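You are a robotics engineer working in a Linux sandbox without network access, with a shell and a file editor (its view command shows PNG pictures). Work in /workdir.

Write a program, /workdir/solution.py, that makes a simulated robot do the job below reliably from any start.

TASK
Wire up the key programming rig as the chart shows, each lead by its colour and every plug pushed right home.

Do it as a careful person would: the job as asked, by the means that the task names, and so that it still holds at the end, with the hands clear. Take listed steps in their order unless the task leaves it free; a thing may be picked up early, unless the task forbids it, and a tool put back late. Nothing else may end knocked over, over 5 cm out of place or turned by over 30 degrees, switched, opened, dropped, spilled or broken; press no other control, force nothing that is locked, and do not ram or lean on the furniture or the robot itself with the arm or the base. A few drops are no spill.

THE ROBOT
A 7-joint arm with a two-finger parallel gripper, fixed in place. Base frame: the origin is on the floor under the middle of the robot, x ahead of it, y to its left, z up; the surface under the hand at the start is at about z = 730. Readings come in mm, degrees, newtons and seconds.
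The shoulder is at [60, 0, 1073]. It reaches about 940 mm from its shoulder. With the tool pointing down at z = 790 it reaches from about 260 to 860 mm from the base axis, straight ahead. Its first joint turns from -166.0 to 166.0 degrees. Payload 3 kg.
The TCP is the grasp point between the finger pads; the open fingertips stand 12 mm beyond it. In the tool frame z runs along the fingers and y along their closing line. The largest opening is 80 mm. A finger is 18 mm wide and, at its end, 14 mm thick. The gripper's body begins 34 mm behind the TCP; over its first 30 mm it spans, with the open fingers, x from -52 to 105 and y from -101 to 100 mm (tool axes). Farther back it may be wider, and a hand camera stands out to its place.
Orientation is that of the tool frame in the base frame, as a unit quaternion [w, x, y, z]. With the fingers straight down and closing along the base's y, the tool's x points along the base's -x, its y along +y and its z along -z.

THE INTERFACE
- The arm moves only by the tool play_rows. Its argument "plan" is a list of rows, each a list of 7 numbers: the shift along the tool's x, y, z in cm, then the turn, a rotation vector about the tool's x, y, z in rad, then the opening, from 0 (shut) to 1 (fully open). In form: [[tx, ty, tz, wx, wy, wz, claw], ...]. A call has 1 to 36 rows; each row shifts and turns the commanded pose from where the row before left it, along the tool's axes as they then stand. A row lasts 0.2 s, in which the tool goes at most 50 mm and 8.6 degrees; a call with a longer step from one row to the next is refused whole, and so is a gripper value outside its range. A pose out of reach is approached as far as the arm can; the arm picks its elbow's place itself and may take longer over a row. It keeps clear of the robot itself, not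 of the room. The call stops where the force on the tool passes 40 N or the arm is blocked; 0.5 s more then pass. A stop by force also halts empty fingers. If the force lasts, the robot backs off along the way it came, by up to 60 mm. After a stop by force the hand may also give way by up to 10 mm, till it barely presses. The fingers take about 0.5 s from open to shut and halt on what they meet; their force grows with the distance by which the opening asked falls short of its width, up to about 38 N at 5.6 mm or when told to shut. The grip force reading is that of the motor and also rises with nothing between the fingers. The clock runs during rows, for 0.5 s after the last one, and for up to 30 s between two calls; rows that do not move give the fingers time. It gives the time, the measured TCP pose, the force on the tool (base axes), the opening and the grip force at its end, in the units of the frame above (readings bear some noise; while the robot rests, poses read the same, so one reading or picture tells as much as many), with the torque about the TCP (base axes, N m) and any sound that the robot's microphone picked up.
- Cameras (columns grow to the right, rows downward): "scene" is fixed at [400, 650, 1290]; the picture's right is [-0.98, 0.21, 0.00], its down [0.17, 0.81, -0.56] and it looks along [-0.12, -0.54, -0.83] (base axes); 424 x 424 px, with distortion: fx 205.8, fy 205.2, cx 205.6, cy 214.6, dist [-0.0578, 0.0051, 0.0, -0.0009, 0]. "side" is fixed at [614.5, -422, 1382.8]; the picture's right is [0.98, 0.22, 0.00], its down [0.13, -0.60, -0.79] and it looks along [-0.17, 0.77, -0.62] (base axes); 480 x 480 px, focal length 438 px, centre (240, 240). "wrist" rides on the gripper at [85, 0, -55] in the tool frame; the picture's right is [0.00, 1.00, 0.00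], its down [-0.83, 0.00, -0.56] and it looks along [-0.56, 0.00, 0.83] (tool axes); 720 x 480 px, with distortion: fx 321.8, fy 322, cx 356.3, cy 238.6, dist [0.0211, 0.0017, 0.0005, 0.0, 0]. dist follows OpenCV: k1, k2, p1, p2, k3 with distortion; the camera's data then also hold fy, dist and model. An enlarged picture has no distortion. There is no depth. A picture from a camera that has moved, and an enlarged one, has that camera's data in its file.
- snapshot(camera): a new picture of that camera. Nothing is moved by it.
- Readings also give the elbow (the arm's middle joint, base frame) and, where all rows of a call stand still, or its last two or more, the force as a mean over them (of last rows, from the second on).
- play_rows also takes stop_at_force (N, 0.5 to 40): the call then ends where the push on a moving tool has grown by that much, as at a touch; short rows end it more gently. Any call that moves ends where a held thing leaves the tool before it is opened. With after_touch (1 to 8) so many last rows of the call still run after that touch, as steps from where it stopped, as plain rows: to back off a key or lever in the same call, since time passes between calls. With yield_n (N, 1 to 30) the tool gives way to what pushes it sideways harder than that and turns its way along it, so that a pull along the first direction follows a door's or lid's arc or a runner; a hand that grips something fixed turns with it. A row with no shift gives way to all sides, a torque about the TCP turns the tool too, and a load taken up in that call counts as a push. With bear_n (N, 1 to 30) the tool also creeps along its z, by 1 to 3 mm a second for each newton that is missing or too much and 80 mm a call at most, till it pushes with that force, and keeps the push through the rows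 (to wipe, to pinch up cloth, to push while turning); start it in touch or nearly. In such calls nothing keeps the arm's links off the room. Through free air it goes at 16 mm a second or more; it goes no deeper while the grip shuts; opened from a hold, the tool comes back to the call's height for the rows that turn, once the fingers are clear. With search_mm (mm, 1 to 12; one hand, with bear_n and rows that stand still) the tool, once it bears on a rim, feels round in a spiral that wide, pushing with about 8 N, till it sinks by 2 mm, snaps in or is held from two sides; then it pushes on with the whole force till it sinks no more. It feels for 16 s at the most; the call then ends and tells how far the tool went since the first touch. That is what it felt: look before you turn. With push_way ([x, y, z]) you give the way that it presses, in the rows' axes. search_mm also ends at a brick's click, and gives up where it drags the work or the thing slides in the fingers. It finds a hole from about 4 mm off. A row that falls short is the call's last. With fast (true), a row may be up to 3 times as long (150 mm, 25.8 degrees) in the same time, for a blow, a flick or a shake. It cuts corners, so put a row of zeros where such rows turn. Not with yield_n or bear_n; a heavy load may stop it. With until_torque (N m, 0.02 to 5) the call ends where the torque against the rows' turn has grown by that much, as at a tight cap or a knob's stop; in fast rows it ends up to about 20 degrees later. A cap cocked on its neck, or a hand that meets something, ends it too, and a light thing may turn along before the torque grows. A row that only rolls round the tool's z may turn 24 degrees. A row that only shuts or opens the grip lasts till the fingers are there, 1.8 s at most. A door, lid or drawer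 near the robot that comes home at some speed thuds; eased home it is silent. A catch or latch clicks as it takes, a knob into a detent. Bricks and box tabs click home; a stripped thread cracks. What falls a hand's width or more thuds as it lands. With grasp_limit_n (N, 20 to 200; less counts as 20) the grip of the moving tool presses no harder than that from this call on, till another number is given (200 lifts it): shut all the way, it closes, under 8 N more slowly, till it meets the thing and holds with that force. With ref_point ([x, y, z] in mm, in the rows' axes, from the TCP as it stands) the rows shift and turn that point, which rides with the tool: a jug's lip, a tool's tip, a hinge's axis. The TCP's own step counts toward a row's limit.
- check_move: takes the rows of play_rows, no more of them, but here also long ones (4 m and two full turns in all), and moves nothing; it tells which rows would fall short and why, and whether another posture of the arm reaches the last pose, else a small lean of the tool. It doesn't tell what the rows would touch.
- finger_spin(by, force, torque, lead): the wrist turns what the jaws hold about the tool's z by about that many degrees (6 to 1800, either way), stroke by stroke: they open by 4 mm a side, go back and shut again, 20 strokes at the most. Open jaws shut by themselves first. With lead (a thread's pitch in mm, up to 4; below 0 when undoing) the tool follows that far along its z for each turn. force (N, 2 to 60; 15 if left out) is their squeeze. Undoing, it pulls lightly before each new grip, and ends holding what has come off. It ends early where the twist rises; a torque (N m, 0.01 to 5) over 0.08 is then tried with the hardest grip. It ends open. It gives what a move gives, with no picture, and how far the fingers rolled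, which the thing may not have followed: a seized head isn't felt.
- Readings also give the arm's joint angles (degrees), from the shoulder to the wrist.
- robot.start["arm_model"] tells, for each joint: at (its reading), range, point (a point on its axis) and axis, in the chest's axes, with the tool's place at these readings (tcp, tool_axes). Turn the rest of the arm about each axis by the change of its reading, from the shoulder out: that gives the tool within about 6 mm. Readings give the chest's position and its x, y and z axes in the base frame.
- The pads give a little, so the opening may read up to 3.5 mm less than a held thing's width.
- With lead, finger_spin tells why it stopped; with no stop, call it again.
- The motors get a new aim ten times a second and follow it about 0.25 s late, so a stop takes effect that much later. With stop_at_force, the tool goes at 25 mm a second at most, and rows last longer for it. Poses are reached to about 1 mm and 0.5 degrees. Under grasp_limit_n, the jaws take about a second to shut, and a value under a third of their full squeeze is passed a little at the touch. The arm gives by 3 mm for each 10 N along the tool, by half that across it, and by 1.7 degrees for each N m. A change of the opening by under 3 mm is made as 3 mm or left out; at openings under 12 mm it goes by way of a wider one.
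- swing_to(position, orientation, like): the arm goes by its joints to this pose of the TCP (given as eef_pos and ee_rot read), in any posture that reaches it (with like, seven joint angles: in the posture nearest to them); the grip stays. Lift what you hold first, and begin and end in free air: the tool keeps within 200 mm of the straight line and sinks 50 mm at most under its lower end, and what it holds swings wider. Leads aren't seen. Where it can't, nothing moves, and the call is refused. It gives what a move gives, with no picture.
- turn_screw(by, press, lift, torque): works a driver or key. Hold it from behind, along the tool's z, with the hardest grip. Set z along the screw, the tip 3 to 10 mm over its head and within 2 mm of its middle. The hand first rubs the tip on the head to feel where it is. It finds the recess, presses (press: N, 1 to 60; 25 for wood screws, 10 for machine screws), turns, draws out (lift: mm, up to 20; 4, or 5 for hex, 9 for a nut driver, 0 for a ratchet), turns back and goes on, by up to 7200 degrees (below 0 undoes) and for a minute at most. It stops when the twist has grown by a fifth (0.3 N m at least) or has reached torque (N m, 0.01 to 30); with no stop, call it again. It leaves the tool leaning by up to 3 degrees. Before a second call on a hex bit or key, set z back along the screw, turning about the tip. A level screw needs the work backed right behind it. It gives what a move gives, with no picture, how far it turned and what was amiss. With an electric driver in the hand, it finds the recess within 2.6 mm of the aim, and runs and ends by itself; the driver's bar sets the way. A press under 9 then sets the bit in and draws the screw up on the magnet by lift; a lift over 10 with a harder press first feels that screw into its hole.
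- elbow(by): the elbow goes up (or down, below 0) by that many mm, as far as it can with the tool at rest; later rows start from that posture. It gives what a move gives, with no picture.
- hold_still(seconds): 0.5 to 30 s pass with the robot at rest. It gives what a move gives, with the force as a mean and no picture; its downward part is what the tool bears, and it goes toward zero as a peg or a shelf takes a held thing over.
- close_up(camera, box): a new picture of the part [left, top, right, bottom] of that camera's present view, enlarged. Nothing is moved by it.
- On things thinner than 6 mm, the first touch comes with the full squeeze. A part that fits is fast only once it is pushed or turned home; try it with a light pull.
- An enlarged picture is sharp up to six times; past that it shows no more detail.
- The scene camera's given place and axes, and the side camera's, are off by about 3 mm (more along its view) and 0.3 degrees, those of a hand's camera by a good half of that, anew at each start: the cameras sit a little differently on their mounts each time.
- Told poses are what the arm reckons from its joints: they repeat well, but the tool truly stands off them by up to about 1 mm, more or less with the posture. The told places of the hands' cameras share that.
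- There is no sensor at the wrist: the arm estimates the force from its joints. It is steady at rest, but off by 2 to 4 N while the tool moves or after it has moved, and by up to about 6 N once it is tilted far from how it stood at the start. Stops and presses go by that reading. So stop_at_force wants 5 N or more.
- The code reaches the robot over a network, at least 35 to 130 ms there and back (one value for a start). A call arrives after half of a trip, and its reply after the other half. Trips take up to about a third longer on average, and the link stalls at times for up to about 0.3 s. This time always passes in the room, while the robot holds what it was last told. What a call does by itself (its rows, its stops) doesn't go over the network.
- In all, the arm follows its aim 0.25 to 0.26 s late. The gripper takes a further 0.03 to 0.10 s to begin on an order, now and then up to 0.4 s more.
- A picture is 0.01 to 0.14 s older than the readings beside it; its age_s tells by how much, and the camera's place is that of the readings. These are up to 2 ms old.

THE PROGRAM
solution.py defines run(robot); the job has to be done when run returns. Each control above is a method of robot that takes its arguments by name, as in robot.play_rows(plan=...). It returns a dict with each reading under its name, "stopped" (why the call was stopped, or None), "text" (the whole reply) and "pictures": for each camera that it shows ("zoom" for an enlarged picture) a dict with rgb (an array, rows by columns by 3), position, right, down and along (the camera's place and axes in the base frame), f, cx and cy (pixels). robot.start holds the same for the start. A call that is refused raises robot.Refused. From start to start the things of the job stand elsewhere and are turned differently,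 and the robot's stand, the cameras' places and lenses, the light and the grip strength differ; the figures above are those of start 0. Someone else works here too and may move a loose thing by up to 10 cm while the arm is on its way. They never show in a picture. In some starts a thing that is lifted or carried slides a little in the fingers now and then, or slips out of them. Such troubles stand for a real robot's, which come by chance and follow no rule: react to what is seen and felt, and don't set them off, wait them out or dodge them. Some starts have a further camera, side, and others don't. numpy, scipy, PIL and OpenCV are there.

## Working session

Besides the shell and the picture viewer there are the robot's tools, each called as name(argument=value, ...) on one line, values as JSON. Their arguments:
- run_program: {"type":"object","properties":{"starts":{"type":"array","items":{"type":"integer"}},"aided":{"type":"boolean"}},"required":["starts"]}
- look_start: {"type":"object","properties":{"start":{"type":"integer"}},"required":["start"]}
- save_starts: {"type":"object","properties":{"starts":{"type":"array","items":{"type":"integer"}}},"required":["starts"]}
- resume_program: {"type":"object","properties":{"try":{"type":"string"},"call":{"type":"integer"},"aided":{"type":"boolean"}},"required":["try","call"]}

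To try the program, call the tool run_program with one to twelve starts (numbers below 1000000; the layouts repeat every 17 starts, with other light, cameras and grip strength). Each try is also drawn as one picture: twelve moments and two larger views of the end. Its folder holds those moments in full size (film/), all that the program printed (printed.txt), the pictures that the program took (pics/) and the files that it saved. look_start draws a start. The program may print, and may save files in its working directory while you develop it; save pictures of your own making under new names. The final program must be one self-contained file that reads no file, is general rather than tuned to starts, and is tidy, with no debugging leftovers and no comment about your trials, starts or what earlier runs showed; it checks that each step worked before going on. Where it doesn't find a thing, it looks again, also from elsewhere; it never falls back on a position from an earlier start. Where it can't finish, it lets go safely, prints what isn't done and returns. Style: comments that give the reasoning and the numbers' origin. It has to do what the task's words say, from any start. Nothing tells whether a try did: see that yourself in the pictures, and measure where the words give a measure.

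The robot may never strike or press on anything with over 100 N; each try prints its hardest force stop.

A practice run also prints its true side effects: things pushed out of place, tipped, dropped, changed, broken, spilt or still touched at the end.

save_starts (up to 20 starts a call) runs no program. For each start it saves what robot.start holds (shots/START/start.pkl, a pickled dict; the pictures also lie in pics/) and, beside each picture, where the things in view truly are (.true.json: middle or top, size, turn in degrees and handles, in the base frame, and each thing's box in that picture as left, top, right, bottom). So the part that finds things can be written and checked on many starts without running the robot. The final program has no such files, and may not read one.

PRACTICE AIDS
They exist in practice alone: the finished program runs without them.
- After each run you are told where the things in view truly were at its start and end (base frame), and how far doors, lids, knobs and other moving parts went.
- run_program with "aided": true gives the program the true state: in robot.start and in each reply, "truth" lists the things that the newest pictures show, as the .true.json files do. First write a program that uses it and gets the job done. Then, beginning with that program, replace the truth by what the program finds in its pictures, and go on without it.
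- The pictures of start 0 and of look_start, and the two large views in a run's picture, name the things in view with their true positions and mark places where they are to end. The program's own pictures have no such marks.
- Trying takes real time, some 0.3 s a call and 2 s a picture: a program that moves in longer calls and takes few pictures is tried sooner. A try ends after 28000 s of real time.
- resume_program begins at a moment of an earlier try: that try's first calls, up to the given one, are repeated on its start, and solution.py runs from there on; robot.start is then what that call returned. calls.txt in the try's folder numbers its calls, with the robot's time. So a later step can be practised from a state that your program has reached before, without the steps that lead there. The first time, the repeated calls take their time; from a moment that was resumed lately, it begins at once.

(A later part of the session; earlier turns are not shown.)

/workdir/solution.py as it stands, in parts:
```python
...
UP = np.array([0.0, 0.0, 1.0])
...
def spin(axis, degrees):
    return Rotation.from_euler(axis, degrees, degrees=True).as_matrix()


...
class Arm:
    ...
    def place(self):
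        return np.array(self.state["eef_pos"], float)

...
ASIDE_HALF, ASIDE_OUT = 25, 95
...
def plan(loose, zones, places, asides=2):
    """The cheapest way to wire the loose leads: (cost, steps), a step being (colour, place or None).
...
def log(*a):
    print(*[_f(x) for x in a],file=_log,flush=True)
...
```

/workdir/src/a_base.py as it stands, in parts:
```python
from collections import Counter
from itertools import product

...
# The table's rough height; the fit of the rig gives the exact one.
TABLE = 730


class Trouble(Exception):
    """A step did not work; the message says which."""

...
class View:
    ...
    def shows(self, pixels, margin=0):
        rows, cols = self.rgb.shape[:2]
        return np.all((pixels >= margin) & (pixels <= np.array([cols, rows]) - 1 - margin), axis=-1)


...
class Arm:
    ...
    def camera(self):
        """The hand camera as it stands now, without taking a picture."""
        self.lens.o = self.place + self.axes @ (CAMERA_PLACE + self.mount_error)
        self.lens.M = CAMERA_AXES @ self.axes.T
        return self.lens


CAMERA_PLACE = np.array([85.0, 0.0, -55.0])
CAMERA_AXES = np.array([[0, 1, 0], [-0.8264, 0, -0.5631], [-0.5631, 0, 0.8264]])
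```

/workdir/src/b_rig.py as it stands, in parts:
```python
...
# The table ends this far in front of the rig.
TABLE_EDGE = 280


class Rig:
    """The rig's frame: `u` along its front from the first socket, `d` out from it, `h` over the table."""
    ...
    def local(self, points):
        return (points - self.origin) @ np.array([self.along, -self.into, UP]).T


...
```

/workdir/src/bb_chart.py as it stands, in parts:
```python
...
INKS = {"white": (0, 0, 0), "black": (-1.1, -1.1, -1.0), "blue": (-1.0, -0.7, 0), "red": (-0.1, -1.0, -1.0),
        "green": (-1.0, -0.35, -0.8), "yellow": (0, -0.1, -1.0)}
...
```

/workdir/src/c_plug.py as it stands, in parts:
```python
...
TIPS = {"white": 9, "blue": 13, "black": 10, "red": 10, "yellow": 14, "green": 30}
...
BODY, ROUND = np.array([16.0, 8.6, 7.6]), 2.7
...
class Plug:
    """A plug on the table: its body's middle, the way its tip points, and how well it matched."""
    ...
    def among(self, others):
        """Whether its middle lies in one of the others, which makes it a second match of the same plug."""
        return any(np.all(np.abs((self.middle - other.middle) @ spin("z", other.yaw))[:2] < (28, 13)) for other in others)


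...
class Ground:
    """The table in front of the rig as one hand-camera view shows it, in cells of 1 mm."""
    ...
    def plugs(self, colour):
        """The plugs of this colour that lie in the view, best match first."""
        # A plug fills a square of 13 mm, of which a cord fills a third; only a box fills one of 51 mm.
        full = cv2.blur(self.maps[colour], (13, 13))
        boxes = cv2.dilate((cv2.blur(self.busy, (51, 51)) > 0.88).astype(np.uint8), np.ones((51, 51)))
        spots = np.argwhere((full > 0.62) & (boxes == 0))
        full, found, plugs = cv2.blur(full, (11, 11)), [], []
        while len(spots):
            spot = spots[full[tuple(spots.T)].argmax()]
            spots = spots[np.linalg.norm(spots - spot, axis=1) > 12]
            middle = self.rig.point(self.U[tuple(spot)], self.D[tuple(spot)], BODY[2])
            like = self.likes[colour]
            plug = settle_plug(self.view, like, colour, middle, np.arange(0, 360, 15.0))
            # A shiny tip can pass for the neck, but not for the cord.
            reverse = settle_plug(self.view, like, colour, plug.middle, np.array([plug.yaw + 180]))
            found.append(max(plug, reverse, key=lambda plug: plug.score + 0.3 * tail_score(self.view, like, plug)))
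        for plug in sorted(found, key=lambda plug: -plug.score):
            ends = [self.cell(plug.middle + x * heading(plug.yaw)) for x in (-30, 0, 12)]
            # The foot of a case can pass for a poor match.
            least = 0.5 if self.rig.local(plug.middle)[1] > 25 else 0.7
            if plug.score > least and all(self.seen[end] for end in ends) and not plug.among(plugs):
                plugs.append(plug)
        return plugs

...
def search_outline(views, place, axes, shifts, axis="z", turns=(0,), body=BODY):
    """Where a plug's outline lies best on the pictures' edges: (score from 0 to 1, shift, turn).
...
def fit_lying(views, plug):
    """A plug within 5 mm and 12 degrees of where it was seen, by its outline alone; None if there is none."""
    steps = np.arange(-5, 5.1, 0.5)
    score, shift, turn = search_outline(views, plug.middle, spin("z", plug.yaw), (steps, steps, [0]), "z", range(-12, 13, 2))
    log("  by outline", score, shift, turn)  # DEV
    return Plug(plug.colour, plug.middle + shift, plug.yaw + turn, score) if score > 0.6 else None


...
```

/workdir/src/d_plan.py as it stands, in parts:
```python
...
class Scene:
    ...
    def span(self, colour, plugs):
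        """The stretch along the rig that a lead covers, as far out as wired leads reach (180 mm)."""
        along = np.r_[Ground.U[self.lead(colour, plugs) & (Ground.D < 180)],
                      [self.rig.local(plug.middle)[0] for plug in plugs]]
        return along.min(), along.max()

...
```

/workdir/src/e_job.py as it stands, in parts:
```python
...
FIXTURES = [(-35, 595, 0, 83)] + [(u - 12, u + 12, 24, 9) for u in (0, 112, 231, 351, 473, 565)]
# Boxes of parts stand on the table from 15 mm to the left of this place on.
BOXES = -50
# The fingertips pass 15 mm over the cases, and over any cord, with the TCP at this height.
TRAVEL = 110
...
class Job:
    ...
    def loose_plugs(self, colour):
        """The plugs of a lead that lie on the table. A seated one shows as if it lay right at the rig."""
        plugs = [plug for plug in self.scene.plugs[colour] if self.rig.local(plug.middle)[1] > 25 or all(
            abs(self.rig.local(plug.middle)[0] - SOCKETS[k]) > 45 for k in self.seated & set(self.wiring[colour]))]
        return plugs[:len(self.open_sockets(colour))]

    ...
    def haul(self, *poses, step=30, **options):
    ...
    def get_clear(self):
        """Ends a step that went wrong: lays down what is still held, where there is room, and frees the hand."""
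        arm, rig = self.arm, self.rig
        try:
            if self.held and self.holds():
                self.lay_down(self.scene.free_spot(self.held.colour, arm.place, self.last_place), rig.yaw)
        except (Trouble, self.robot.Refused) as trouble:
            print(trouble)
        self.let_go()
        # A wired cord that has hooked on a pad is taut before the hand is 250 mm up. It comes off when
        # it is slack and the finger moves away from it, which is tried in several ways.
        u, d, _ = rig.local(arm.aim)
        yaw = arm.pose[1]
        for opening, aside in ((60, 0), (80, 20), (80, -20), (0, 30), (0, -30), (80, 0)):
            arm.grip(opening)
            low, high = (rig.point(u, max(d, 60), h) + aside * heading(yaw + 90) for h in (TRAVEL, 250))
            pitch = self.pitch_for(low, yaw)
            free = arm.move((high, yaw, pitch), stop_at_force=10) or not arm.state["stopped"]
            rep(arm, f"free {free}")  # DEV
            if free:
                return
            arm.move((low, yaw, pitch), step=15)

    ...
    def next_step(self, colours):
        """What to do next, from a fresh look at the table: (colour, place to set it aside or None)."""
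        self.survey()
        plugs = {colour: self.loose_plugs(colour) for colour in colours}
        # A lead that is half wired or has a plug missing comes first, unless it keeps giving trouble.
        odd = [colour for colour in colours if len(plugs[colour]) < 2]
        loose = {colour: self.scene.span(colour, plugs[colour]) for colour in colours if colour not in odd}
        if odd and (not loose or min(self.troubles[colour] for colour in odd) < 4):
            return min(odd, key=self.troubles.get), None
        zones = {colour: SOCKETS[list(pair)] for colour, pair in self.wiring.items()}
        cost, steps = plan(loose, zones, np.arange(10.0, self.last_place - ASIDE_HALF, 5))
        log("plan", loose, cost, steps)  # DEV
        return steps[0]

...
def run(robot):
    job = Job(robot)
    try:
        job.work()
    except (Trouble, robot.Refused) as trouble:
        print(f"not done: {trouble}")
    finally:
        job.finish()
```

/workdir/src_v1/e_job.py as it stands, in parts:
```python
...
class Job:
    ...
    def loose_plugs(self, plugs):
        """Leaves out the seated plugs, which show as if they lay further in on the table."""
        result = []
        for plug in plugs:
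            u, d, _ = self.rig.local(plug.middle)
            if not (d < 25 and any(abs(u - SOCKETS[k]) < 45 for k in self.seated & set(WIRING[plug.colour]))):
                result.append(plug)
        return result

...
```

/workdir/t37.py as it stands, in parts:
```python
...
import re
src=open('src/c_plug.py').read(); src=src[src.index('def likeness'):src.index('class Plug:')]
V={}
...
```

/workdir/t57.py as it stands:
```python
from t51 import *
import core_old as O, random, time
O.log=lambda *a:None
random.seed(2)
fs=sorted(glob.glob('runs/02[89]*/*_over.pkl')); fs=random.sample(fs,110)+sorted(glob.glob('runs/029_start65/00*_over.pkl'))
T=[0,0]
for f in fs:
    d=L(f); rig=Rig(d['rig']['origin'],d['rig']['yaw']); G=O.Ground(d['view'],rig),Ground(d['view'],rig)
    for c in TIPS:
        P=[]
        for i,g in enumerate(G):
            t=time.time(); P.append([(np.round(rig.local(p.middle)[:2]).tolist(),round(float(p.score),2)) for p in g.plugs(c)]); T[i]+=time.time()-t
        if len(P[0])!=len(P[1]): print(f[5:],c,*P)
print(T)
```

```bash
cd /workdir && python3 - <<'E'
def edit(p,*pairs):
    s=open(p).read()
    for a,b in pairs:
        assert s.count(a)==1,(a,s.count(a)); s=s.replace(a,b)
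    open(p,'w').write(s)
edit('src/c_plug.py',
('''            least = 0.5 if self.rig.local(plug.middle)[1] > 25 else 0.7
            if plug.score > least and all(self.seen[end] for end in ends) and not plug.among(plugs):
''','''            u, d, _ = self.rig.local(plug.middle)
            good = plug.score > (0.5 if d > 25 else 0.7) and u > BOXES - 12
            if good and all(self.seen[end] for end in ends) and not plug.among(plugs):
'''),
('''            # The foot of a case can pass for a poor match.
''','''            # The foot of a case can pass for a poor match, and so can the edge of a box.
'''))
edit('src/e_job.py',
('''# Boxes of parts stand on the table from 15 mm to the left of this place on.
BOXES = -50
''',''))
edit('src/b_rig.py',
('''TABLE_EDGE = 280
''','''TABLE_EDGE = 280
# Boxes of parts stand beside the rig, from 15 mm to the left of this place on.
BOXES = -50
'''))
E
grep -h "^pick" runs/02[5689]*/log.txt | sed -E 's/.*\[ *(-?[0-9.]+) .*\].*/\1/' | sort -n | head -8 | tr '\n' ' '; python3 t57.py; ./mk.sh final; grep -n "log(\|dump(\|rep(\|save(\|DEV\|assert" solution.py; wc solution.py; awk 'length>130' solution.py | wc -l
```

```text
-42.6 -42.6 -42.5 -41.9 -41.2 -40.8 -40. -39.9 028_start30/074_over.pkl green [([-86.0, 32.0], 0.58)] []
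028_start44/101_over.pkl white [([46.0, -6.0], 0.8), ([-70.0, 177.0], 0.62)] [([46.0, -6.0], 0.8)]
028_start44/101_over.pkl yellow [([-75.0, 112.0], 0.8), ([-80.0, 82.0], 0.63)] []
029_start60/047_over.pkl yellow [([642.0, 95.0], 0.77), ([-74.0, 80.0], 0.58)] [([642.0, 95.0], 0.77)]
029_start60/047_over.pkl green [([-79.0, 17.0], 0.74)] []
028_start41/110_over.pkl yellow [([516.0, -7.0], 0.75), ([647.0, 98.0], 0.66), ([-72.0, 83.0], 0.54)] [([516.0, -7.0], 0.75), ([647.0, 98.0], 0.66)]
028_start41/110_over.pkl green [([469.0, -7.0], 0.82), ([-80.0, 18.0], 0.75)] [([469.0, -7.0], 0.82)]
028_start40/045_over.pkl yellow [([518.0, -6.0], 0.79), ([595.0, -10.0], 0.7), ([-72.0, 87.0], 0.69)] [([518.0, -6.0], 0.79), ([595.0, -10.0], 0.7)]
029_start56/047_over.pkl yellow [([587.0, 95.0], 0.92), ([639.0, 97.0], 0.86), ([-73.0, 88.0], 0.68)] [([587.0, 95.0], 0.92), ([639.0, 97.0], 0.86)]
029_start59/047_over.pkl yellow [([640.0, 93.0], 0.89), ([-72.0, 83.0], 0.66)] [([640.0, 93.0], 0.89)]
029_start65/005_over.pkl blue [([431.0, 119.0], 0.52)] [([432.0, 107.0], 1.0), ([459.0, 99.0], 1.0)]
029_start41/047_over.pkl yellow [([651.0, 94.0], 0.6), ([-75.0, 77.0], 0.56)] [([651.0, 94.0], 0.6)]
029_start41/047_over.pkl green [([469.0, -6.0], 0.81), ([-80.0, 17.0], 0.74)] [([469.0, -6.0], 0.81)]
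029_start66/054_over.pkl white [([63.0, -6.0], 0.97)] [([63.0, -6.0], 0.97), ([-16.0, -6.0], 0.86)]
029_start66/054_over.pkl green [([424.0, -6.0], 0.79), ([-85.0, 30.0], 0.52)] [([424.0, -6.0], 0.79)]
029_start55/011_over.pkl yellow [([319.0, 97.0], 1.0), ([367.0, 119.0], 1.0), ([-74.0, 83.0], 0.66)] [([319.0, 97.0], 1.0), ([367.0, 119.0], 1.0)]
029_start30/003_over.pkl yellow [([297.0, 173.0], 1.0), ([245.0, 171.0], 0.99), ([-74.0, 79.0], 0.53)] [([297.0, 173.0], 1.0), ([245.0, 171.0], 0.99)]
029_start40/091_over.pkl yellow [([-71.0, 83.0], 0.6)] []
028_start41/019_over.pkl green [([25.0, 104.0], 0.94), ([-26.0, 105.0], 0.92), ([-79.0, 19.0], 0.74)] [([25.0, 104.0], 0.94), ([-26.0, 105.0], 0.92)]
029_start41/068_over.pkl blue [([300.0, 96.0], 1.0)] [([300.0, 96.0], 1.0), ([144.0, 12.0], 0.73)]
029_start41/068_over.pkl green [([412.0, -5.0], 0.93), ([476.0, -5.0], 0.77), ([-86.0, 30.0], 0.52)] [([412.0, -5.0], 0.93), ([476.0, -5.0], 0.77)]
029_start60/019_over.pkl yellow [([642.0, 94.0], 0.73), ([-74.0, 78.0], 0.56)] [([642.0, 94.0], 0.73)]
029_start60/019_over.pkl green [([58.0, 119.0], 0.97), ([6.0, 117.0], 0.93), ([-79.0, 19.0], 0.76)] [([58.0, 119.0], 0.97), ([6.0, 117.0], 0.93)]
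029_start55/033_over.pkl yellow [([-72.0, 82.0], 0.64)] []
029_start35/093_over.pkl green [([-85.0, 31.0], 0.54)] []
029_start56/082_over.pkl white [([-75.0, 181.0], 0.71)] []
029_start56/082_over.pkl yellow [([586.0, 94.0], 0.91), ([-77.0, 116.0], 0.71), ([631.0, 99.0], 0.52)] [([586.0, 94.0], 0.91), ([631.0, 99.0], 0.52)]
029_start56/082_over.pkl green [([-87.0, 32.0], 0.57)] []
029_start59/096_over.pkl red [([216.0, 38.0], 0.51)] []
028_start54/011_over.pkl green [([22.0, 94.0], 1.0), ([-28.0, 110.0], 0.94), ([-80.0, 17.0], 0.73)] [([22.0, 94.0], 1.0), ([-28.0, 110.0], 0.94)]
029_start65/003_over.pkl green [([-29.0, 76.0], 1.0), ([20.0, 89.0], 1.0), ([-90.0, 32.0], 0.55)] [([-29.0, 76.0], 1.0), ([20.0, 89.0], 1.0)]
029_start65/004_over.pkl blue [] [([433.0, 107.0], 0.81), ([459.0, 100.0], 0.78)]
029_start65/005_over.pkl blue [([431.0, 119.0], 0.52)] [([432.0, 107.0], 1.0), ([459.0, 99.0], 1.0)]
029_start65/006_over.pkl blue [([431.0, 111.0], 0.63)] [([459.0, 99.0], 1.0), ([433.0, 107.0], 0.99)]
029_start65/007_over.pkl blue [] [([433.0, 107.0], 1.0), ([459.0, 99.0], 1.0)]
029_start65/008_over.pkl white [([236.0, 72.0], 0.93), ([184.0, 74.0], 0.92)] [([236.0, 72.0], 0.93), ([184.0, 74.0], 0.92), ([444.0, 79.0], 0.53)]
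029_start65/008_over.pkl blue [] [([430.0, 108.0], 0.71), ([460.0, 101.0], 0.69)]
029_start65/009_over.pkl green [([-30.0, 75.0], 1.0), ([20.0, 89.0], 1.0), ([-93.0, 5.0], 0.76), ([-91.0, 31.0], 0.55)] [([-30.0, 75.0], 1.0), ([20.0, 89.0], 1.0)]
[56.675265312194824, 60.85495615005493]
423:    light = cv2.blur(np.log(rgb + 10), (1, 3))
471:    r, g, b = np.moveaxis(np.log((rgb.astype(np.float32) + 10) / (table + 10).astype(np.float32)), -1, 0)
562:        light = sample(np.log(view.rgb[..., 1].astype(np.float32) + 10), pixels)
 1427 10186 77298 solution.py
1
```

```bash
cd /workdir && python3 - <<'E'
def edit(p,*pairs):
    s=open(p).read()
    for a,b in pairs:
        assert s.count(a)==1,(a,s.count(a)); s=s.replace(a,b)
    open(p,'w').write(s)
edit('src/a_base.py',
('''from collections import Counter
''','''"""Wires the key programming rig as its chart shows.

The hand camera finds the rig, reads the chart and maps the leads on the table. Leads are wired in
an order that traps none under another, and those in the way are first set aside. Each plug is
taken by its sides, measured in the fingers, and pushed into its socket until it snaps home. At
the end every plug is looked at and pressed again if it stands out. A step that goes wrong is
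followed by a fresh look at the table.

Lengths are in mm and angles in degrees. The sizes of the rig and the plugs are those of the
things themselves; where they stand is found anew each time.
"""
from collections import Counter
'''),
('''TABLE = 730
''','''TABLE = 730
# The hand camera's place and its axes (right, down, along) in the tool frame.
CAMERA_PLACE = np.array([85.0, 0.0, -55.0])
CAMERA_AXES = np.array([[0, 1, 0], [-0.8264, 0, -0.5631], [-0.5631, 0, 0.8264]])
'''),
('''        return self.lens


CAMERA_PLACE = np.array([85.0, 0.0, -55.0])
CAMERA_AXES = np.array([[0, 1, 0], [-0.8264, 0, -0.5631], [-0.5631, 0, 0.8264]])
''','''        return self.lens
'''))
edit('src/c_plug.py',('''    return Plug(plug.colour, plug.middle + shift, plug.yaw + turn, score) if score > 0.6 else None
''','''    # A whole outline scores about 0.8, a bare table 0.2, and part of another plug up to 0.6.
    return Plug(plug.colour, plug.middle + shift, plug.yaw + turn, score) if score > 0.67 else None
'''))
edit('src/e_job.py',
('''        cost, steps = plan(loose, zones, np.arange(10.0, self.last_place - ASIDE_HALF, 5))
        log("plan", loose, cost, steps)  # DEV
''','''        _, steps = plan(loose, zones, np.arange(10.0, self.last_place - ASIDE_HALF, 5))
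        log("plan", loose, _, steps)  # DEV
'''),
('''            except (Trouble, self.robot.Refused) as trouble:
                print(trouble)
                log("TROUBLE"''','''            # A fit raises ValueError where a picture shows nothing to fit.
            except (Trouble, ValueError, self.robot.Refused) as trouble:
                print(trouble)
                log("TROUBLE"'''),
('''    except (Trouble, robot.Refused) as trouble:
        print(f"not done''','''    except (Trouble, ValueError, robot.Refused) as trouble:
        print(f"not done'''))
E
./mk.sh final; cat > unused.py <<'E'
import ast,re
src=open('solution.py').read(); t=ast.parse(src)
for f in ast.walk(t):
    if isinstance(f,ast.FunctionDef):
        st={n.id for n in ast.walk(f) if isinstance(n,ast.Name) and isinstance(n.ctx,ast.Store)}|{a.arg for a in f.args.args}
        ld={n.id for n in ast.walk(f) if isinstance(n,ast.Name) and isinstance(n.ctx,ast.Load)}
        if st-ld-{'_','self'}: print(f.name,st-ld-{'_','self'})
        if len(re.findall(r'\b'+f.name+r'\b',src))<2 and f.name not in('run','__init__'): print('unused def',f.name)
for n in t.body:
    names=[x.id for x in ast.walk(n) if isinstance(x,ast.Name) and isinstance(x.ctx,ast.Store)] if isinstance(n,ast.Assign) else [a.asname or a.name for a in n.names] if isinstance(n,(ast.Import,ast.ImportFrom)) else []
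    for x in names:
        if len(re.findall(r'\b'+x+r'\b',src))<2: print('unused',x)
for a in set(re.findall(r'self\.(\w+)',src)):
    if len(re.findall(r'\.'+a+r'\b',src))<2 and f'def {a}' not in src: print('attr',a)
import builtins
defined={x.id for x in ast.walk(t) if isinstance(x,ast.Name) and isinstance(x.ctx,ast.Store)}|{x.name for x in ast.walk(t) if isinstance(x,(ast.FunctionDef,ast.ClassDef,ast.ExceptHandler))}|{x.arg for x in ast.walk(t) if isinstance(x,ast.arg)}|{a.asname or a.name for n in ast.walk(t) if isinstance(n,(ast.Import,ast.ImportFrom)) for a in n.names}|set(dir(builtins))
print('undefined',{x.id for x in ast.walk(t) if isinstance(x,ast.Name)}-defined)
E
python3 unused.py; awk 'length>125 {print FNR": "length}' solution.py | tr '\n' ' '; grep -n "#" solution.py | grep -iE "start|run |trial|try|earlier|test|was seen" 
```

```text
search_outline {'score'}
undefined set()
443: 129 454: 128 575: 130 670: 130 772: 127 776: 127 867: 127 1073: 133 1080: 129 1300: 126 380:    # The guess may be 20 mm and some degrees off, which is half the sockets' pitch: try several starts.
1038:        # The more trouble a lead has given, the tighter a grasp is worth trying.
```

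```bash
cd /workdir && awk 'length>124 && !/# DEV/ {print FILENAME":"FNR": "$0}' src/*.py
```

```text
src/bb_chart.py:26:         inked = cv2.morphologyEx(((paper - cut).max(2) > 0.12).astype(np.uint8), cv2.MORPH_CLOSE, np.ones((1, round(width) | 1)))
src/bb_chart.py:37:                 if counted and np.diff(places).max() < 2.2 * np.diff(places).min() and sorted(twelve) == sorted(2 * list(INKS)):
src/c_plug.py:116:         self.maps["black"] = np.maximum(self.maps["black"], np.minimum(lines, 1) * ~ndimage.binary_dilation(others, iterations=3))
src/c_plug.py:211:         slope = [ndimage.gaussian_filter(view.rgb.astype(np.float32), (2, 2, 0), order=order) for order in ((0, 1, 0), (1, 0, 0))]
src/c_plug.py:228:     score, shift, turn = search_outline(views, plug.middle, spin("z", plug.yaw), (steps, steps, [0]), "z", range(-12, 13, 2))
src/d_plan.py:47:         off = np.array([np.where(ground.seen, np.abs(Ground.U - self.rig.local(ground.view.o)[0]), 1e4) for ground in grounds])
src/d_plan.py:51:             self.masks[colour] = cv2.blur(np.choose(off.argmin(0), [ground.maps[colour] for ground in grounds]), (3, 3)) > 0.45
src/e_job.py:45:         raised = [(np.r_[place[:2], floor], yaw, pitch) for place, yaw, pitch in (self.arm.pose, pose) if place[2] < floor - 1]
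src/e_job.py:263:         other = max(ends or [plug.middle for plug in self.loose_plugs(held.colour)], key=lambda end: np.linalg.norm(end - arm.place))
src/e_job.py:271:         self.haul(((other + spot) / 2 + 160 * UP, yaw, pitch), (spot + (35 - BODY[2]) * UP, yaw, pitch), step=12, lean=30 * side)
src/e_job.py:503:         things = [self.scene.span(name, self.loose_plugs(name)) for name in TIPS if name != colour and self.loose_plugs(name)]
```

```bash
cd /workdir && python3 - <<'E'
def edit(p,*pairs):
    s=open(p).read()
    for a,b in pairs:
        assert s.count(a)==1,(a,s.count(a)); s=s.replace(a,b)
    open(p,'w').write(s)
edit('src/bb_chart.py',
('''        inked = cv2.morphologyEx(((paper - cut).max(2) > 0.12).astype(np.uint8), cv2.MORPH_CLOSE, np.ones((1, round(width) | 1)))
''','''        dark = ((paper - cut).max(2) > 0.12).astype(np.uint8)
        inked = cv2.morphologyEx(dark, cv2.MORPH_CLOSE, np.ones((1, round(width) | 1)))
'''),
('''                if counted and np.diff(places).max() < 2.2 * np.diff(places).min() and sorted(twelve) == sorted(2 * list(INKS)):
''','''                even = np.diff(places).max() < 2.2 * np.diff(places).min()
                if counted and even and sorted(twelve) == sorted(2 * list(INKS)):
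'''))
edit('src/c_plug.py',
('''        self.maps["black"] = np.maximum(self.maps["black"], np.minimum(lines, 1) * ~ndimage.binary_dilation(others, iterations=3))
''','''        lines[ndimage.binary_dilation(others, iterations=3)] = 0
        self.maps["black"] = np.maximum(self.maps["black"], np.minimum(lines, 1))
'''),
('''        slope = [ndimage.gaussian_filter(view.rgb.astype(np.float32), (2, 2, 0), order=order) for order in ((0, 1, 0), (1, 0, 0))]
''','''        rgb = view.rgb.astype(np.float32)
        slope = [ndimage.gaussian_filter(rgb, (2, 2, 0), order=order) for order in ((0, 1, 0), (1, 0, 0))]
'''),
('''    steps = np.arange(-5, 5.1, 0.5)
    score, shift, turn = search_outline(views, plug.middle, spin("z", plug.yaw), (steps, steps, [0]), "z", range(-12, 13, 2))
''','''    steps = np.arange(-5, 5.1, 0.5), np.arange(-5, 5.1, 0.5), [0]
    score, shift, turn = search_outline(views, plug.middle, spin("z", plug.yaw), steps, "z", range(-12, 13, 2))
'''))
edit('src/d_plan.py',
('''        off = np.array([np.where(ground.seen, np.abs(Ground.U - self.rig.local(ground.view.o)[0]), 1e4) for ground in grounds])
''','''        off = np.array([np.where(ground.seen, np.abs(Ground.U - self.rig.local(ground.view.o)[0]), 1e4)
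                        for ground in grounds])
'''),
('''            self.masks[colour] = cv2.blur(np.choose(off.argmin(0), [ground.maps[colour] for ground in grounds]), (3, 3)) > 0.45
''','''            joined = np.choose(off.argmin(0), [ground.maps[colour] for ground in grounds])
            self.masks[colour] = cv2.blur(joined, (3, 3)) > 0.45
'''))
edit('src/e_job.py',
('''        raised = [(np.r_[place[:2], floor], yaw, pitch) for place, yaw, pitch in (self.arm.pose, pose) if place[2] < floor - 1]
''','''        raised = [(np.r_[place[:2], floor], yaw, pitch) for place, yaw, pitch in (self.arm.pose, pose)
                  if place[2] < floor - 1]
'''),
('''        other = max(ends or [plug.middle for plug in self.loose_plugs(held.colour)], key=lambda end: np.linalg.norm(end - arm.place))
''','''        ends = ends or [plug.middle for plug in self.loose_plugs(held.colour)]
        other = max(ends, key=lambda end: np.linalg.norm(end - arm.place))
'''),
('''        self.haul(((other + spot) / 2 + 160 * UP, yaw, pitch), (spot + (35 - BODY[2]) * UP, yaw, pitch), step=12, lean=30 * side)
''','''        self.haul(((other + spot) / 2 + 160 * UP, yaw, pitch), (spot + (35 - BODY[2]) * UP, yaw, pitch),
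                  step=12, lean=30 * side)
'''),
('''        things = [self.scene.span(name, self.loose_plugs(name)) for name in TIPS if name != colour and self.loose_plugs(name)]
''','''        things = [self.scene.span(name, self.loose_plugs(name)) for name in TIPS
                  if name != colour and self.loose_plugs(name)]
'''))
E
./mk.sh final; python3 unused.py; grep -c DEV solution.py; grep -n "open(\|truth\|pickle" solution.py; cp solution.py final_v1.py; md5sum solution.py
```

```text
search_outline {'score'}
undefined set()
0
921f6346f57bff7058e68a76905aa613  solution.py
```

run_program(starts=[102,103,104,105,106,107,108,109,110,111,112,113])

```text
start 102: the program ran to its end; ended at 697 s after 440 calls; force stops 0; side effects: none; picture: runs/030_start102/film.png
truly, at the start (base frame, mm): green lead middle [241.0, 427.0, 734.0]; green plug middle [306.0, 509.0, 737.0], turned -53.0 degrees; green plug middle [338.0, 467.0, 737.0], turned -53.0 degrees; black lead middle [325.0, 334.0, 734.0]; black plug middle [393.0, 400.0, 737.0], turned -61.0 degrees; black plug middle [418.0, 355.0, 737.0], turned -61.0 degrees; white lead middle [439.0, 206.0, 734.0]; white plug middle [451.0, 298.0, 737.0], turned -23.0 degrees; white plug middle [500.0, 280.0, 737.0], turned -24.0 degrees; yellow lead middle [513.0, 159.0, 734.0]; yellow plug middle [560.0, 247.0, 737.0], turned -43.0 degrees; yellow plug middle [596.0, 209.0, 737.0], turned -44.0 degrees; blue lead middle [585.0, 65.0, 734.0]; blue plug middle [620.0, 155.0, 737.0], turned -37.0 degrees; blue plug middle [662.0, 123.0, 737.0], turned -37.0 degrees; red lead middle [589.0, -35.0, 734.0]
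truly, at the end (base frame, mm): green lead middle [612.0, 159.0, 752.0]; green plug middle [660.0, 249.0, 772.0], turned -45.0 degrees; green plug middle [702.0, 207.0, 772.0], turned -44.0 degrees; black lead middle [428.0, 344.0, 752.0]; black plug middle [454.0, 441.0, 772.0], turned -45.0 degrees; black plug middle [524.0, 371.0, 772.0], turned -45.0 degrees; white lead middle [339.0, 433.0, 751.0]; white plug middle [375.0, 520.0, 772.0], turned -45.0 degrees; white plug middle [424.0, 470.0, 772.0], turned -45.0 degrees; yellow lead middle [686.0, 82.0, 758.0]; yellow plug middle [726.0, 172.0, 772.0], turned -45.0 degrees; yellow plug middle [776.0, 122.0, 772.0], turned -45.0 degrees; blue lead middle [480.0, 299.0, 755.0]; blue plug middle [485.0, 412.0, 772.0], turned -45.0 degrees; blue plug middle [595.0, 303.0, 772.0], turned -45.0 degrees; red lead middle [527.0, 245.0, 753.0]

start 103: the program ran to its end; ended at 924 s after 582 calls; force stops 0; side effects: none; picture: runs/030_start103/film.png
truly, at the start (base frame, mm): green lead middle [261.0, 394.0, 734.0]; green plug middle [331.0, 472.0, 737.0], turned -56.0 degrees; green plug middle [360.0, 429.0, 737.0], turned -56.0 degrees; black lead middle [321.0, 298.0, 734.0]; black plug middle [374.0, 376.0, 737.0], turned -50.0 degrees; black plug middle [407.0, 337.0, 737.0], turned -50.0 degrees; white lead middle [387.0, 207.0, 734.0]; white plug middle [437.0, 287.0, 737.0], turned -48.0 degrees; white plug middle [472.0, 248.0, 737.0], turned -48.0 degrees; yellow lead middle [515.0, 212.0, 734.0]; yellow plug middle [529.0, 297.0, 737.0], turned -76.0 degrees; yellow plug middle [541.0, 246.0, 737.0], turned -76.0 degrees; blue lead middle [528.0, 158.0, 734.0]; blue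 plug middle [604.0, 219.0, 738.0], turned -66.0 degrees; blue plug middle [625.0, 171.0, 737.0], turned -66.0 degrees; red lead middle [625.0, -39.0, 734.0]
truly, at the end (base frame, mm): green lead middle [612.0, 160.0, 752.0]; green plug middle [660.0, 249.0, 772.0], turned -45.0 degrees; green plug middle [702.0, 208.0, 772.0], turned -45.0 degrees; black lead middle [427.0, 344.0, 754.0]; black plug middle [454.0, 441.0, 772.0], turned -45.0 degrees; black plug middle [524.0, 371.0, 772.0], turned -45.0 degrees; white lead middle [338.0, 434.0, 751.0]; white plug middle [375.0, 520.0, 772.0], turned -45.0 degrees; white plug middle [424.0, 470.0, 771.0], turned -45.0 degrees; yellow lead middle [751.0, 80.0, 753.0]; yellow plug middle [726.0, 172.0, 772.0], turned -45.0 degrees; yellow plug middle [776.0, 122.0, 772.0], turned -45.0 degrees; blue lead middle [480.0, 300.0, 757.0]; blue plug middle [485.0, 412.0, 772.0], turned -44.0 degrees; blue plug middle [594.0, 303.0, 772.0], turned -45.0 degrees; red lead middle [527.0, 245.0, 753.0]
the fingers did not get hold of the blue cord
the blue plug sits too far askew in the fingers
the fingers did not get hold of the blue plug
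the blue plug had to be pulled into the open

start 104: the program ran to its end; ended at 739 s after 463 calls; force stops 0; side effects: none; picture: runs/030_start104/film.png
truly, at the start (base frame, mm): green lead middle [124.0, 455.0, 733.0]; green plug middle [195.0, 533.0, 737.0], turned -58.0 degrees; green plug middle [222.0, 489.0, 737.0], turned -58.0 degrees; black lead middle [245.0, 370.0, 734.0]; black plug middle [307.0, 441.0, 737.0], turned -57.0 degrees; black plug middle [335.0, 398.0, 737.0], turned -57.0 degrees; white lead middle [315.0, 258.0, 735.0]; white plug middle [351.0, 346.0, 737.0], turned -39.0 degrees; white plug middle [392.0, 313.0, 737.0], turned -38.0 degrees; yellow lead middle [383.0, 253.0, 734.0]; yellow plug middle [462.0, 309.0, 737.0], turned -70.0 degrees; yellow plug middle [480.0, 260.0, 737.0], turned -70.0 degrees; blue lead middle [446.0, 151.0, 734.0]; blue plug middle [513.0, 221.0, 737.0], turned -60.0 degrees; blue plug middle [540.0, 176.0, 737.0], turned -60.0 degrees; red lead middle [469.0, 1.0, 733.0]
truly, at the end (base frame, mm): green lead middle [507.0, 193.0, 752.0]; green plug middle [554.0, 285.0, 772.0], turned -45.0 degrees; green plug middle [596.0, 243.0, 772.0], turned -45.0 degrees; black lead middle [321.0, 379.0, 755.0]; black plug middle [348.0, 476.0, 772.0], turned -45.0 degrees; black plug middle [418.0, 406.0, 772.0], turned -45.0 degrees; white lead middle [232.0, 469.0, 752.0]; white plug middle [268.0, 555.0, 772.0], turned -45.0 degrees; white plug middle [318.0, 506.0, 772.0], turned -45.0 degrees; yellow lead middle [581.0, 119.0, 752.0]; yellow plug middle [620.0, 208.0, 772.0], turned -45.0 degrees; yellow plug middle [670.0, 157.0, 772.0], turned -45.0 degrees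; blue lead middle [374.0, 334.0, 758.0]; blue plug middle [379.0, 448.0, 772.0], turned -45.0 degrees; blue plug middle [488.0, 338.0, 772.0], turned -45.0 degrees; red lead middle [420.0, 280.0, 755.0]

start 105: the program ran to its end; ended at 999 s after 612 calls; force stops 0; side effects: none; picture: runs/030_start105/film.png
truly, at the start (base frame, mm): green lead middle [375.0, 412.0, 736.0]; green plug middle [402.0, 512.0, 737.0], turned -30.0 degrees; green plug middle [448.0, 489.0, 738.0], turned -29.0 degrees; black lead middle [401.0, 377.0, 734.0]; black plug middle [482.0, 437.0, 737.0], turned -63.0 degrees; black plug middle [488.0, 384.0, 737.0], turned -66.0 degrees; white lead middle [491.0, 249.0, 734.0]; white plug middle [545.0, 326.0, 737.0], turned -51.0 degrees; white plug middle [578.0, 286.0, 737.0], turned -51.0 degrees; yellow lead middle [590.0, 157.0, 734.0]; yellow plug middle [613.0, 251.0, 737.0], turned -29.0 degrees; yellow plug middle [658.0, 226.0, 737.0], turned -29.0 degrees; blue lead middle [697.0, 100.0, 734.0]; blue plug middle [710.0, 196.0, 737.0], turned -23.0 degrees; blue plug middle [758.0, 176.0, 737.0], turned -23.0 degrees; red lead middle [783.0, -2.0, 734.0]
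truly, at the end (base frame, mm): green lead middle [726.0, 188.0, 754.0]; green plug middle [766.0, 285.0, 772.0], turned -64.0 degrees; green plug middle [808.0, 243.0, 772.0], turned -45.0 degrees; black lead middle [535.0, 380.0, 752.0]; black plug middle [560.0, 476.0, 772.0], turned -45.0 degrees; black plug middle [630.0, 406.0, 772.0], turned -45.0 degrees; white lead middle [445.0, 468.0, 753.0]; white plug middle [481.0, 555.0, 772.0], turned -45.0 degrees; white plug middle [530.0, 506.0, 772.0], turned -45.0 degrees; yellow lead middle [785.0, 129.0, 760.0]; yellow plug middle [832.0, 208.0, 772.0], turned -45.0 degrees; yellow plug middle [882.0, 157.0, 772.0], turned 8.0 degrees; blue lead middle [587.0, 335.0, 755.0]; blue plug middle [591.0, 447.0, 772.0], turned -45.0 degrees; blue plug middle [701.0, 338.0, 772.0], turned -45.0 degrees; red lead middle [633.0, 281.0, 752.0]
the yellow plug sits too far askew in the fingers
the yellow plug had to be turned over
the yellow plug sits too far askew in the fingers
the yellow plug sits too far askew in the fingers
the white plug sits too far askew in the fingers

start 106: the program ran to its end; ended at 711 s after 470 calls; force stops 0; side effects: none; picture: runs/030_start106/film.png
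truly, at the start (base frame, mm): green lead middle [284.0, 321.0, 735.0]; green plug middle [322.0, 418.0, 737.0], turned -36.0 degrees; green plug middle [364.0, 388.0, 738.0], turned -35.0 degrees; black lead middle [357.0, 304.0, 734.0]; black plug middle [433.0, 361.0, 737.0], turned -69.0 degrees; black plug middle [452.0, 312.0, 737.0], turned -69.0 degrees; white lead middle [434.0, 208.0, 734.0]; white plug middle [498.0, 278.0, 737.0], turned -58.0 degrees; white plug middle [525.0, 234.0, 737.0], turned -58.0 degrees; yellow lead middle [500.0, 144.0, 734.0]; yellow plug middle [579.0, 201.0, 737.0], turned -69.0 degrees; yellow plug middle [597.0, 152.0, 738.0], turned -70.0 degrees; blue lead middle [593.0, 134.0, 734.0]; blue plug middle [668.0, 195.0, 737.0], turned -66.0 degrees; blue plug middle [689.0, 147.0, 737.0], turned -66.0 degrees; red lead middle [645.0, 29.0, 734.0]
truly, at the end (base frame, mm): green lead middle [647.0, 124.0, 752.0]; green plug middle [695.0, 214.0, 772.0], turned -45.0 degrees; green plug middle [737.0, 172.0, 772.0], turned -45.0 degrees; black lead middle [463.0, 309.0, 755.0]; black plug middle [489.0, 405.0, 772.0], turned -45.0 degrees; black plug middle [559.0, 336.0, 772.0], turned -45.0 degrees; white lead middle [373.0, 398.0, 752.0]; white plug middle [410.0, 484.0, 772.0], turned -45.0 degrees; white plug middle [459.0, 435.0, 772.0], turned -45.0 degrees; yellow lead middle [723.0, 48.0, 752.0]; yellow plug middle [761.0, 137.0, 772.0], turned -45.0 degrees; yellow plug middle [811.0, 87.0, 772.0], turned -45.0 degrees; blue lead middle [515.0, 263.0, 757.0]; blue plug middle [520.0, 377.0, 772.0], turned -45.0 degrees; blue plug middle [630.0, 267.0, 772.0], turned -45.0 degrees; red lead middle [562.0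, 210.0, 754.0]

start 107: the program ran to its end; ended at 701 s after 442 calls; force stops 0; side effects: none; picture: runs/030_start107/film.png
truly, at the start (base frame, mm): green lead middle [313.0, 496.0, 733.0]; green plug middle [397.0, 561.0, 737.0], turned -69.0 degrees; green plug middle [415.0, 512.0, 737.0], turned -69.0 degrees; black lead middle [433.0, 355.0, 734.0]; black plug middle [434.0, 450.0, 737.0], turned -17.0 degrees; black plug middle [484.0, 435.0, 737.0], turned -17.0 degrees; white lead middle [502.0, 307.0, 734.0]; white plug middle [553.0, 386.0, 737.0], turned -49.0 degrees; white plug middle [588.0, 346.0, 737.0], turned -49.0 degrees; yellow lead middle [543.0, 217.0, 734.0]; yellow plug middle [593.0, 300.0, 737.0], turned -46.0 degrees; yellow plug middle [630.0, 263.0, 737.0], turned -48.0 degrees; blue lead middle [568.0, 142.0, 734.0]; blue plug middle [652.0, 189.0, 737.0], turned -78.0 degrees; blue plug middle [664.0, 138.0, 737.0], turned -76.0 degrees; red lead middle [700.0, 103.0, 734.0]
truly, at the end (base frame, mm): green lead middle [685.0, 229.0, 752.0]; green plug middle [731.0, 320.0, 772.0], turned -45.0 degrees; green plug middle [772.0, 278.0, 772.0], turned -45.0 degrees; black lead middle [499.0, 415.0, 753.0]; black plug middle [525.0, 511.0, 772.0], turned -45.0 degrees; black plug middle [594.0, 442.0, 772.0], turned -45.0 degrees; white lead middle [408.0, 505.0, 752.0]; white plug middle [445.0, 591.0, 772.0], turned -45.0 degrees; white plug middle [495.0, 541.0, 772.0], turned -45.0 degrees; yellow lead middle [758.0, 154.0, 752.0]; yellow plug middle [796.0, 243.0, 772.0], turned -45.0 degrees; yellow plug middle [847.0, 193.0, 772.0], turned -45.0 degrees; blue lead middle [551.0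, 370.0, 756.0]; blue plug middle [556.0, 483.0, 772.0], turned -45.0 degrees; blue plug middle [665.0, 373.0, 772.0], turned -45.0 degrees; red lead middle [597.0, 316.0, 755.0]

start 108: the program ran to its end; ended at 672 s after 442 calls; force stops 0; side effects: none; picture: runs/030_start108/film.png
truly, at the start (base frame, mm): green lead middle [343.0, 376.0, 734.0]; green plug middle [422.0, 445.0, 737.0], turned -63.0 degrees; green plug middle [445.0, 399.0, 737.0], turned -63.0 degrees; black lead middle [453.0, 234.0, 734.0]; black plug middle [442.0, 330.0, 737.0], turned -10.0 degrees; black plug middle [508.0, 314.0, 738.0], turned -19.0 degrees; white lead middle [482.0, 228.0, 735.0]; white plug middle [562.0, 279.0, 737.0], turned -74.0 degrees; white plug middle [577.0, 228.0, 737.0], turned -74.0 degrees; yellow lead middle [578.0, 142.0, 734.0]; yellow plug middle [637.0, 219.0, 737.0], turned -53.0 degrees; yellow plug middle [669.0, 177.0, 737.0], turned -53.0 degrees; blue lead middle [683.0, 70.0, 734.0]; blue plug middle [723.0, 158.0, 737.0], turned -40.0 degrees; blue plug middle [763.0, 125.0, 737.0], turned -40.0 degrees; red lead middle [720.0, -7.0, 734.0]
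truly, at the end (base frame, mm): green lead middle [718.0, 124.0, 752.0]; green plug middle [766.0, 214.0, 772.0], turned -45.0 degrees; green plug middle [808.0, 172.0, 772.0], turned -45.0 degrees; black lead middle [533.0, 308.0, 756.0]; black plug middle [560.0, 405.0, 772.0], turned -45.0 degrees; black plug middle [630.0, 336.0, 772.0], turned -45.0 degrees; white lead middle [444.0, 399.0, 751.0]; white plug middle [481.0, 484.0, 772.0], turned -45.0 degrees; white plug middle [530.0, 435.0, 772.0], turned -45.0 degrees; yellow lead middle [793.0, 49.0, 752.0]; yellow plug middle [832.0, 137.0, 772.0], turned -45.0 degrees; yellow plug middle [882.0, 87.0, 772.0], turned -45.0 degrees; blue lead middle [586.0, 263.0, 758.0]; blue plug middle [591.0, 377.0, 772.0], turned -45.0 degrees; blue plug middle [701.0, 267.0, 772.0], turned -45.0 degrees; red lead middle [633.0, 210.0, 754.0]

start 109: the program ran to its end; ended at 705 s after 437 calls; force stops 0; side effects: none; picture: runs/030_start109/film.png
truly, at the start (base frame, mm): green lead middle [144.0, 424.0, 734.0]; green plug middle [196.0, 515.0, 737.0], turned -44.0 degrees; green plug middle [234.0, 479.0, 737.0], turned -44.0 degrees; black lead middle [229.0, 320.0, 734.0]; black plug middle [264.0, 408.0, 737.0], turned -38.0 degrees; black plug middle [305.0, 376.0, 737.0], turned -38.0 degrees; white lead middle [333.0, 292.0, 734.0]; white plug middle [383.0, 377.0, 737.0], turned -54.0 degrees; white plug middle [414.0, 335.0, 737.0], turned -54.0 degrees; yellow lead middle [274.0, 216.0, 734.0]; yellow plug middle [338.0, 289.0, 738.0], turned -57.0 degrees; yellow plug middle [367.0, 245.0, 737.0], turned -56.0 degrees; blue lead middle [519.0, 133.0, 734.0]; blue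 plug middle [510.0, 229.0, 737.0], turned -10.0 degrees; blue plug middle [561.0, 220.0, 737.0], turned -9.0 degrees; red lead middle [544.0, 66.0, 735.0]
truly, at the end (base frame, mm): green lead middle [506.0, 195.0, 752.0]; green plug middle [554.0, 285.0, 772.0], turned -45.0 degrees; green plug middle [596.0, 243.0, 772.0], turned -45.0 degrees; black lead middle [321.0, 379.0, 756.0]; black plug middle [348.0, 476.0, 772.0], turned -45.0 degrees; black plug middle [418.0, 406.0, 772.0], turned -45.0 degrees; white lead middle [240.0, 461.0, 753.0]; white plug middle [269.0, 555.0, 772.0], turned -45.0 degrees; white plug middle [318.0, 506.0, 772.0], turned -45.0 degrees; yellow lead middle [581.0, 119.0, 752.0]; yellow plug middle [620.0, 208.0, 772.0], turned -45.0 degrees; yellow plug middle [670.0, 157.0, 772.0], turned -45.0 degrees; blue lead middle [374.0, 334.0, 758.0]; blue plug middle [379.0, 448.0, 772.0], turned -45.0 degrees; blue plug middle [488.0, 338.0, 772.0], turned -45.0 degrees; red lead middle [420.0, 280.0, 755.0]

start 110: the program ran to its end; ended at 689 s after 436 calls; force stops 0; side effects: none; picture: runs/030_start110/film.png
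truly, at the start (base frame, mm): green lead middle [220.0, 426.0, 734.0]; green plug middle [262.0, 522.0, 737.0], turned -38.0 degrees; green plug middle [303.0, 490.0, 737.0], turned -38.0 degrees; black lead middle [353.0, 343.0, 734.0]; black plug middle [376.0, 435.0, 737.0], turned -30.0 degrees; black plug middle [421.0, 409.0, 737.0], turned -30.0 degrees; white lead middle [400.0, 263.0, 734.0]; white plug middle [449.0, 344.0, 737.0], turned -47.0 degrees; white plug middle [484.0, 306.0, 737.0], turned -47.0 degrees; yellow lead middle [455.0, 133.0, 734.0]; yellow plug middle [455.0, 230.0, 737.0], turned -15.0 degrees; yellow plug middle [505.0, 217.0, 737.0], turned -17.0 degrees; blue lead middle [539.0, 148.0, 734.0]; blue plug middle [607.0, 217.0, 737.0], turned -60.0 degrees; blue plug middle [633.0, 172.0, 737.0], turned -60.0 degrees; red lead middle [589.0, 54.0, 734.0]
truly, at the end (base frame, mm): green lead middle [577.0, 195.0, 752.0]; green plug middle [625.0, 285.0, 772.0], turned -45.0 degrees; green plug middle [666.0, 243.0, 772.0], turned -45.0 degrees; black lead middle [392.0, 379.0, 757.0]; black plug middle [419.0, 476.0, 772.0], turned -45.0 degrees; black plug middle [488.0, 406.0, 772.0], turned -45.0 degrees; white lead middle [303.0, 469.0, 752.0]; white plug middle [339.0, 555.0, 772.0], turned -45.0 degrees; white plug middle [389.0, 505.0, 772.0], turned -45.0 degrees; yellow lead middle [652.0, 119.0, 752.0]; yellow plug middle [690.0, 208.0, 772.0], turned -45.0 degrees; yellow plug middle [741.0, 157.0, 772.0], turned -45.0 degrees; blue lead middle [444.0, 334.0, 759.0]; blue plug middle [450.0, 447.0, 772.0], turned -45.0 degrees; blue plug middle [559.0, 338.0, 772.0], turned -45.0 degrees; red lead middle [491.0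, 280.0, 755.0]

start 111: the program ran to its end; ended at 728 s after 462 calls; force stops 0; side effects: none; picture: runs/030_start111/film.png
truly, at the start (base frame, mm): green lead middle [224.0, 469.0, 734.0]; green plug middle [282.0, 556.0, 737.0], turned -48.0 degrees; green plug middle [317.0, 517.0, 737.0], turned -48.0 degrees; black lead middle [346.0, 400.0, 733.0]; black plug middle [360.0, 482.0, 737.0], turned -9.0 degrees; black plug middle [412.0, 474.0, 737.0], turned -9.0 degrees; white lead middle [346.0, 328.0, 734.0]; white plug middle [414.0, 394.0, 737.0], turned -62.0 degrees; white plug middle [438.0, 348.0, 737.0], turned -62.0 degrees; yellow lead middle [463.0, 239.0, 734.0]; yellow plug middle [502.0, 329.0, 737.0], turned -39.0 degrees; yellow plug middle [543.0, 296.0, 737.0], turned -39.0 degrees; blue lead middle [534.0, 205.0, 734.0]; blue plug middle [594.0, 281.0, 737.0], turned -54.0 degrees; blue plug middle [625.0, 239.0, 737.0], turned -54.0 degrees; red lead middle [601.0, 131.0, 734.0]
truly, at the end (base frame, mm): green lead middle [576.0, 266.0, 752.0]; green plug middle [625.0, 355.0, 772.0], turned -45.0 degrees; green plug middle [666.0, 314.0, 772.0], turned -45.0 degrees; black lead middle [383.0, 468.0, 753.0]; black plug middle [419.0, 547.0, 772.0], turned -45.0 degrees; black plug middle [488.0, 477.0, 772.0], turned -45.0 degrees; white lead middle [303.0, 540.0, 752.0]; white plug middle [339.0, 626.0, 772.0], turned -45.0 degrees; white plug middle [389.0, 576.0, 772.0], turned -45.0 degrees; yellow lead middle [652.0, 190.0, 752.0]; yellow plug middle [690.0, 278.0, 772.0], turned -45.0 degrees; yellow plug middle [741.0, 228.0, 772.0], turned -45.0 degrees; blue lead middle [445.0, 405.0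, 756.0]; blue plug middle [450.0, 518.0, 772.0], turned -45.0 degrees; blue plug middle [559.0, 409.0, 772.0], turned -45.0 degrees; red lead middle [491.0, 351.0, 753.0]
the black plug had to be pulled into the open

start 112: the program ran to its end; ended at 697 s after 446 calls; force stops 0; side effects: none; picture: runs/030_start112/film.png
truly, at the start (base frame, mm): green lead middle [210.0, 378.0, 734.0]; green plug middle [233.0, 480.0, 737.0], turned -28.0 degrees; green plug middle [280.0, 456.0, 737.0], turned -25.0 degrees; black lead middle [241.0, 298.0, 734.0]; black plug middle [299.0, 378.0, 737.0], turned -49.0 degrees; black plug middle [326.0, 330.0, 737.0], turned -50.0 degrees; white lead middle [334.0, 203.0, 734.0]; white plug middle [383.0, 284.0, 737.0], turned -48.0 degrees; white plug middle [418.0, 246.0, 737.0], turned -47.0 degrees; yellow lead middle [430.0, 175.0, 734.0]; yellow plug middle [487.0, 253.0, 737.0], turned -51.0 degrees; yellow plug middle [520.0, 213.0, 737.0], turned -51.0 degrees; blue lead middle [475.0, 9.0, 734.0]; blue plug middle [479.0, 106.0, 737.0], turned -17.0 degrees; blue plug middle [529.0, 90.0, 737.0], turned -17.0 degrees; red lead middle [569.0, 19.0, 734.0]
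truly, at the end (base frame, mm): green lead middle [541.0, 160.0, 752.0]; green plug middle [589.0, 249.0, 772.0], turned -45.0 degrees; green plug middle [631.0, 208.0, 772.0], turned -45.0 degrees; black lead middle [357.0, 344.0, 755.0]; black plug middle [383.0, 441.0, 772.0], turned -45.0 degrees; black plug middle [453.0, 371.0, 772.0], turned -45.0 degrees; white lead middle [267.0, 434.0, 752.0]; white plug middle [304.0, 520.0, 772.0], turned -45.0 degrees; white plug middle [353.0, 470.0, 772.0], turned -45.0 degrees; yellow lead middle [616.0, 84.0, 752.0]; yellow plug middle [655.0, 172.0, 772.0], turned -45.0 degrees; yellow plug middle [705.0, 122.0, 772.0], turned -45.0 degrees; blue lead middle [409.0, 298.0, 757.0]; blue plug middle [414.0, 412.0, 772.0], turned -45.0 degrees; blue plug middle [524.0, 303.0, 772.0], turned -45.0 degrees; red lead middle [456.0, 245.0, 754.0]

start 113: the program ran to its end; ended at 622 s after 406 calls; force stops 0; side effects: none; picture: runs/030_start113/film.png
truly, at the start (base frame, mm): green lead middle [317.0, 457.0, 734.0]; green plug middle [351.0, 556.0, 737.0], turned -33.0 degrees; green plug middle [394.0, 528.0, 737.0], turned -33.0 degrees; black lead middle [353.0, 336.0, 734.0]; black plug middle [361.0, 430.0, 737.0], turned -21.0 degrees; black plug middle [410.0, 411.0, 737.0], turned -21.0 degrees; white lead middle [427.0, 286.0, 734.0]; white plug middle [471.0, 370.0, 737.0], turned -44.0 degrees; white plug middle [508.0, 334.0, 737.0], turned -44.0 degrees; yellow lead middle [504.0, 246.0, 734.0]; yellow plug middle [564.0, 323.0, 737.0], turned -53.0 degrees; yellow plug middle [595.0, 281.0, 737.0], turned -53.0 degrees; blue lead middle [461.0, 146.0, 733.0]; blue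 plug middle [505.0, 232.0, 737.0], turned -42.0 degrees; blue plug middle [544.0, 197.0, 737.0], turned -42.0 degrees; red lead middle [664.0, 63.0, 734.0]
truly, at the end (base frame, mm): green lead middle [612.0, 230.0, 752.0]; green plug middle [660.0, 320.0, 772.0], turned -45.0 degrees; green plug middle [702.0, 278.0, 772.0], turned -45.0 degrees; black lead middle [428.0, 415.0, 753.0]; black plug middle [454.0, 511.0, 772.0], turned -45.0 degrees; black plug middle [524.0, 442.0, 772.0], turned -45.0 degrees; white lead middle [338.0, 504.0, 752.0]; white plug middle [375.0, 590.0, 772.0], turned -45.0 degrees; white plug middle [424.0, 541.0, 772.0], turned -44.0 degrees; yellow lead middle [688.0, 154.0, 752.0]; yellow plug middle [726.0, 243.0, 772.0], turned -45.0 degrees; yellow plug middle [776.0, 193.0, 772.0], turned -45.0 degrees; blue lead middle [480.0, 370.0, 756.0]; blue plug middle [485.0, 483.0, 772.0], turned -45.0 degrees; blue plug middle [595.0, 373.0, 772.0], turned -45.0 degrees; red lead middle [526.0, 316.0, 754.0]
```

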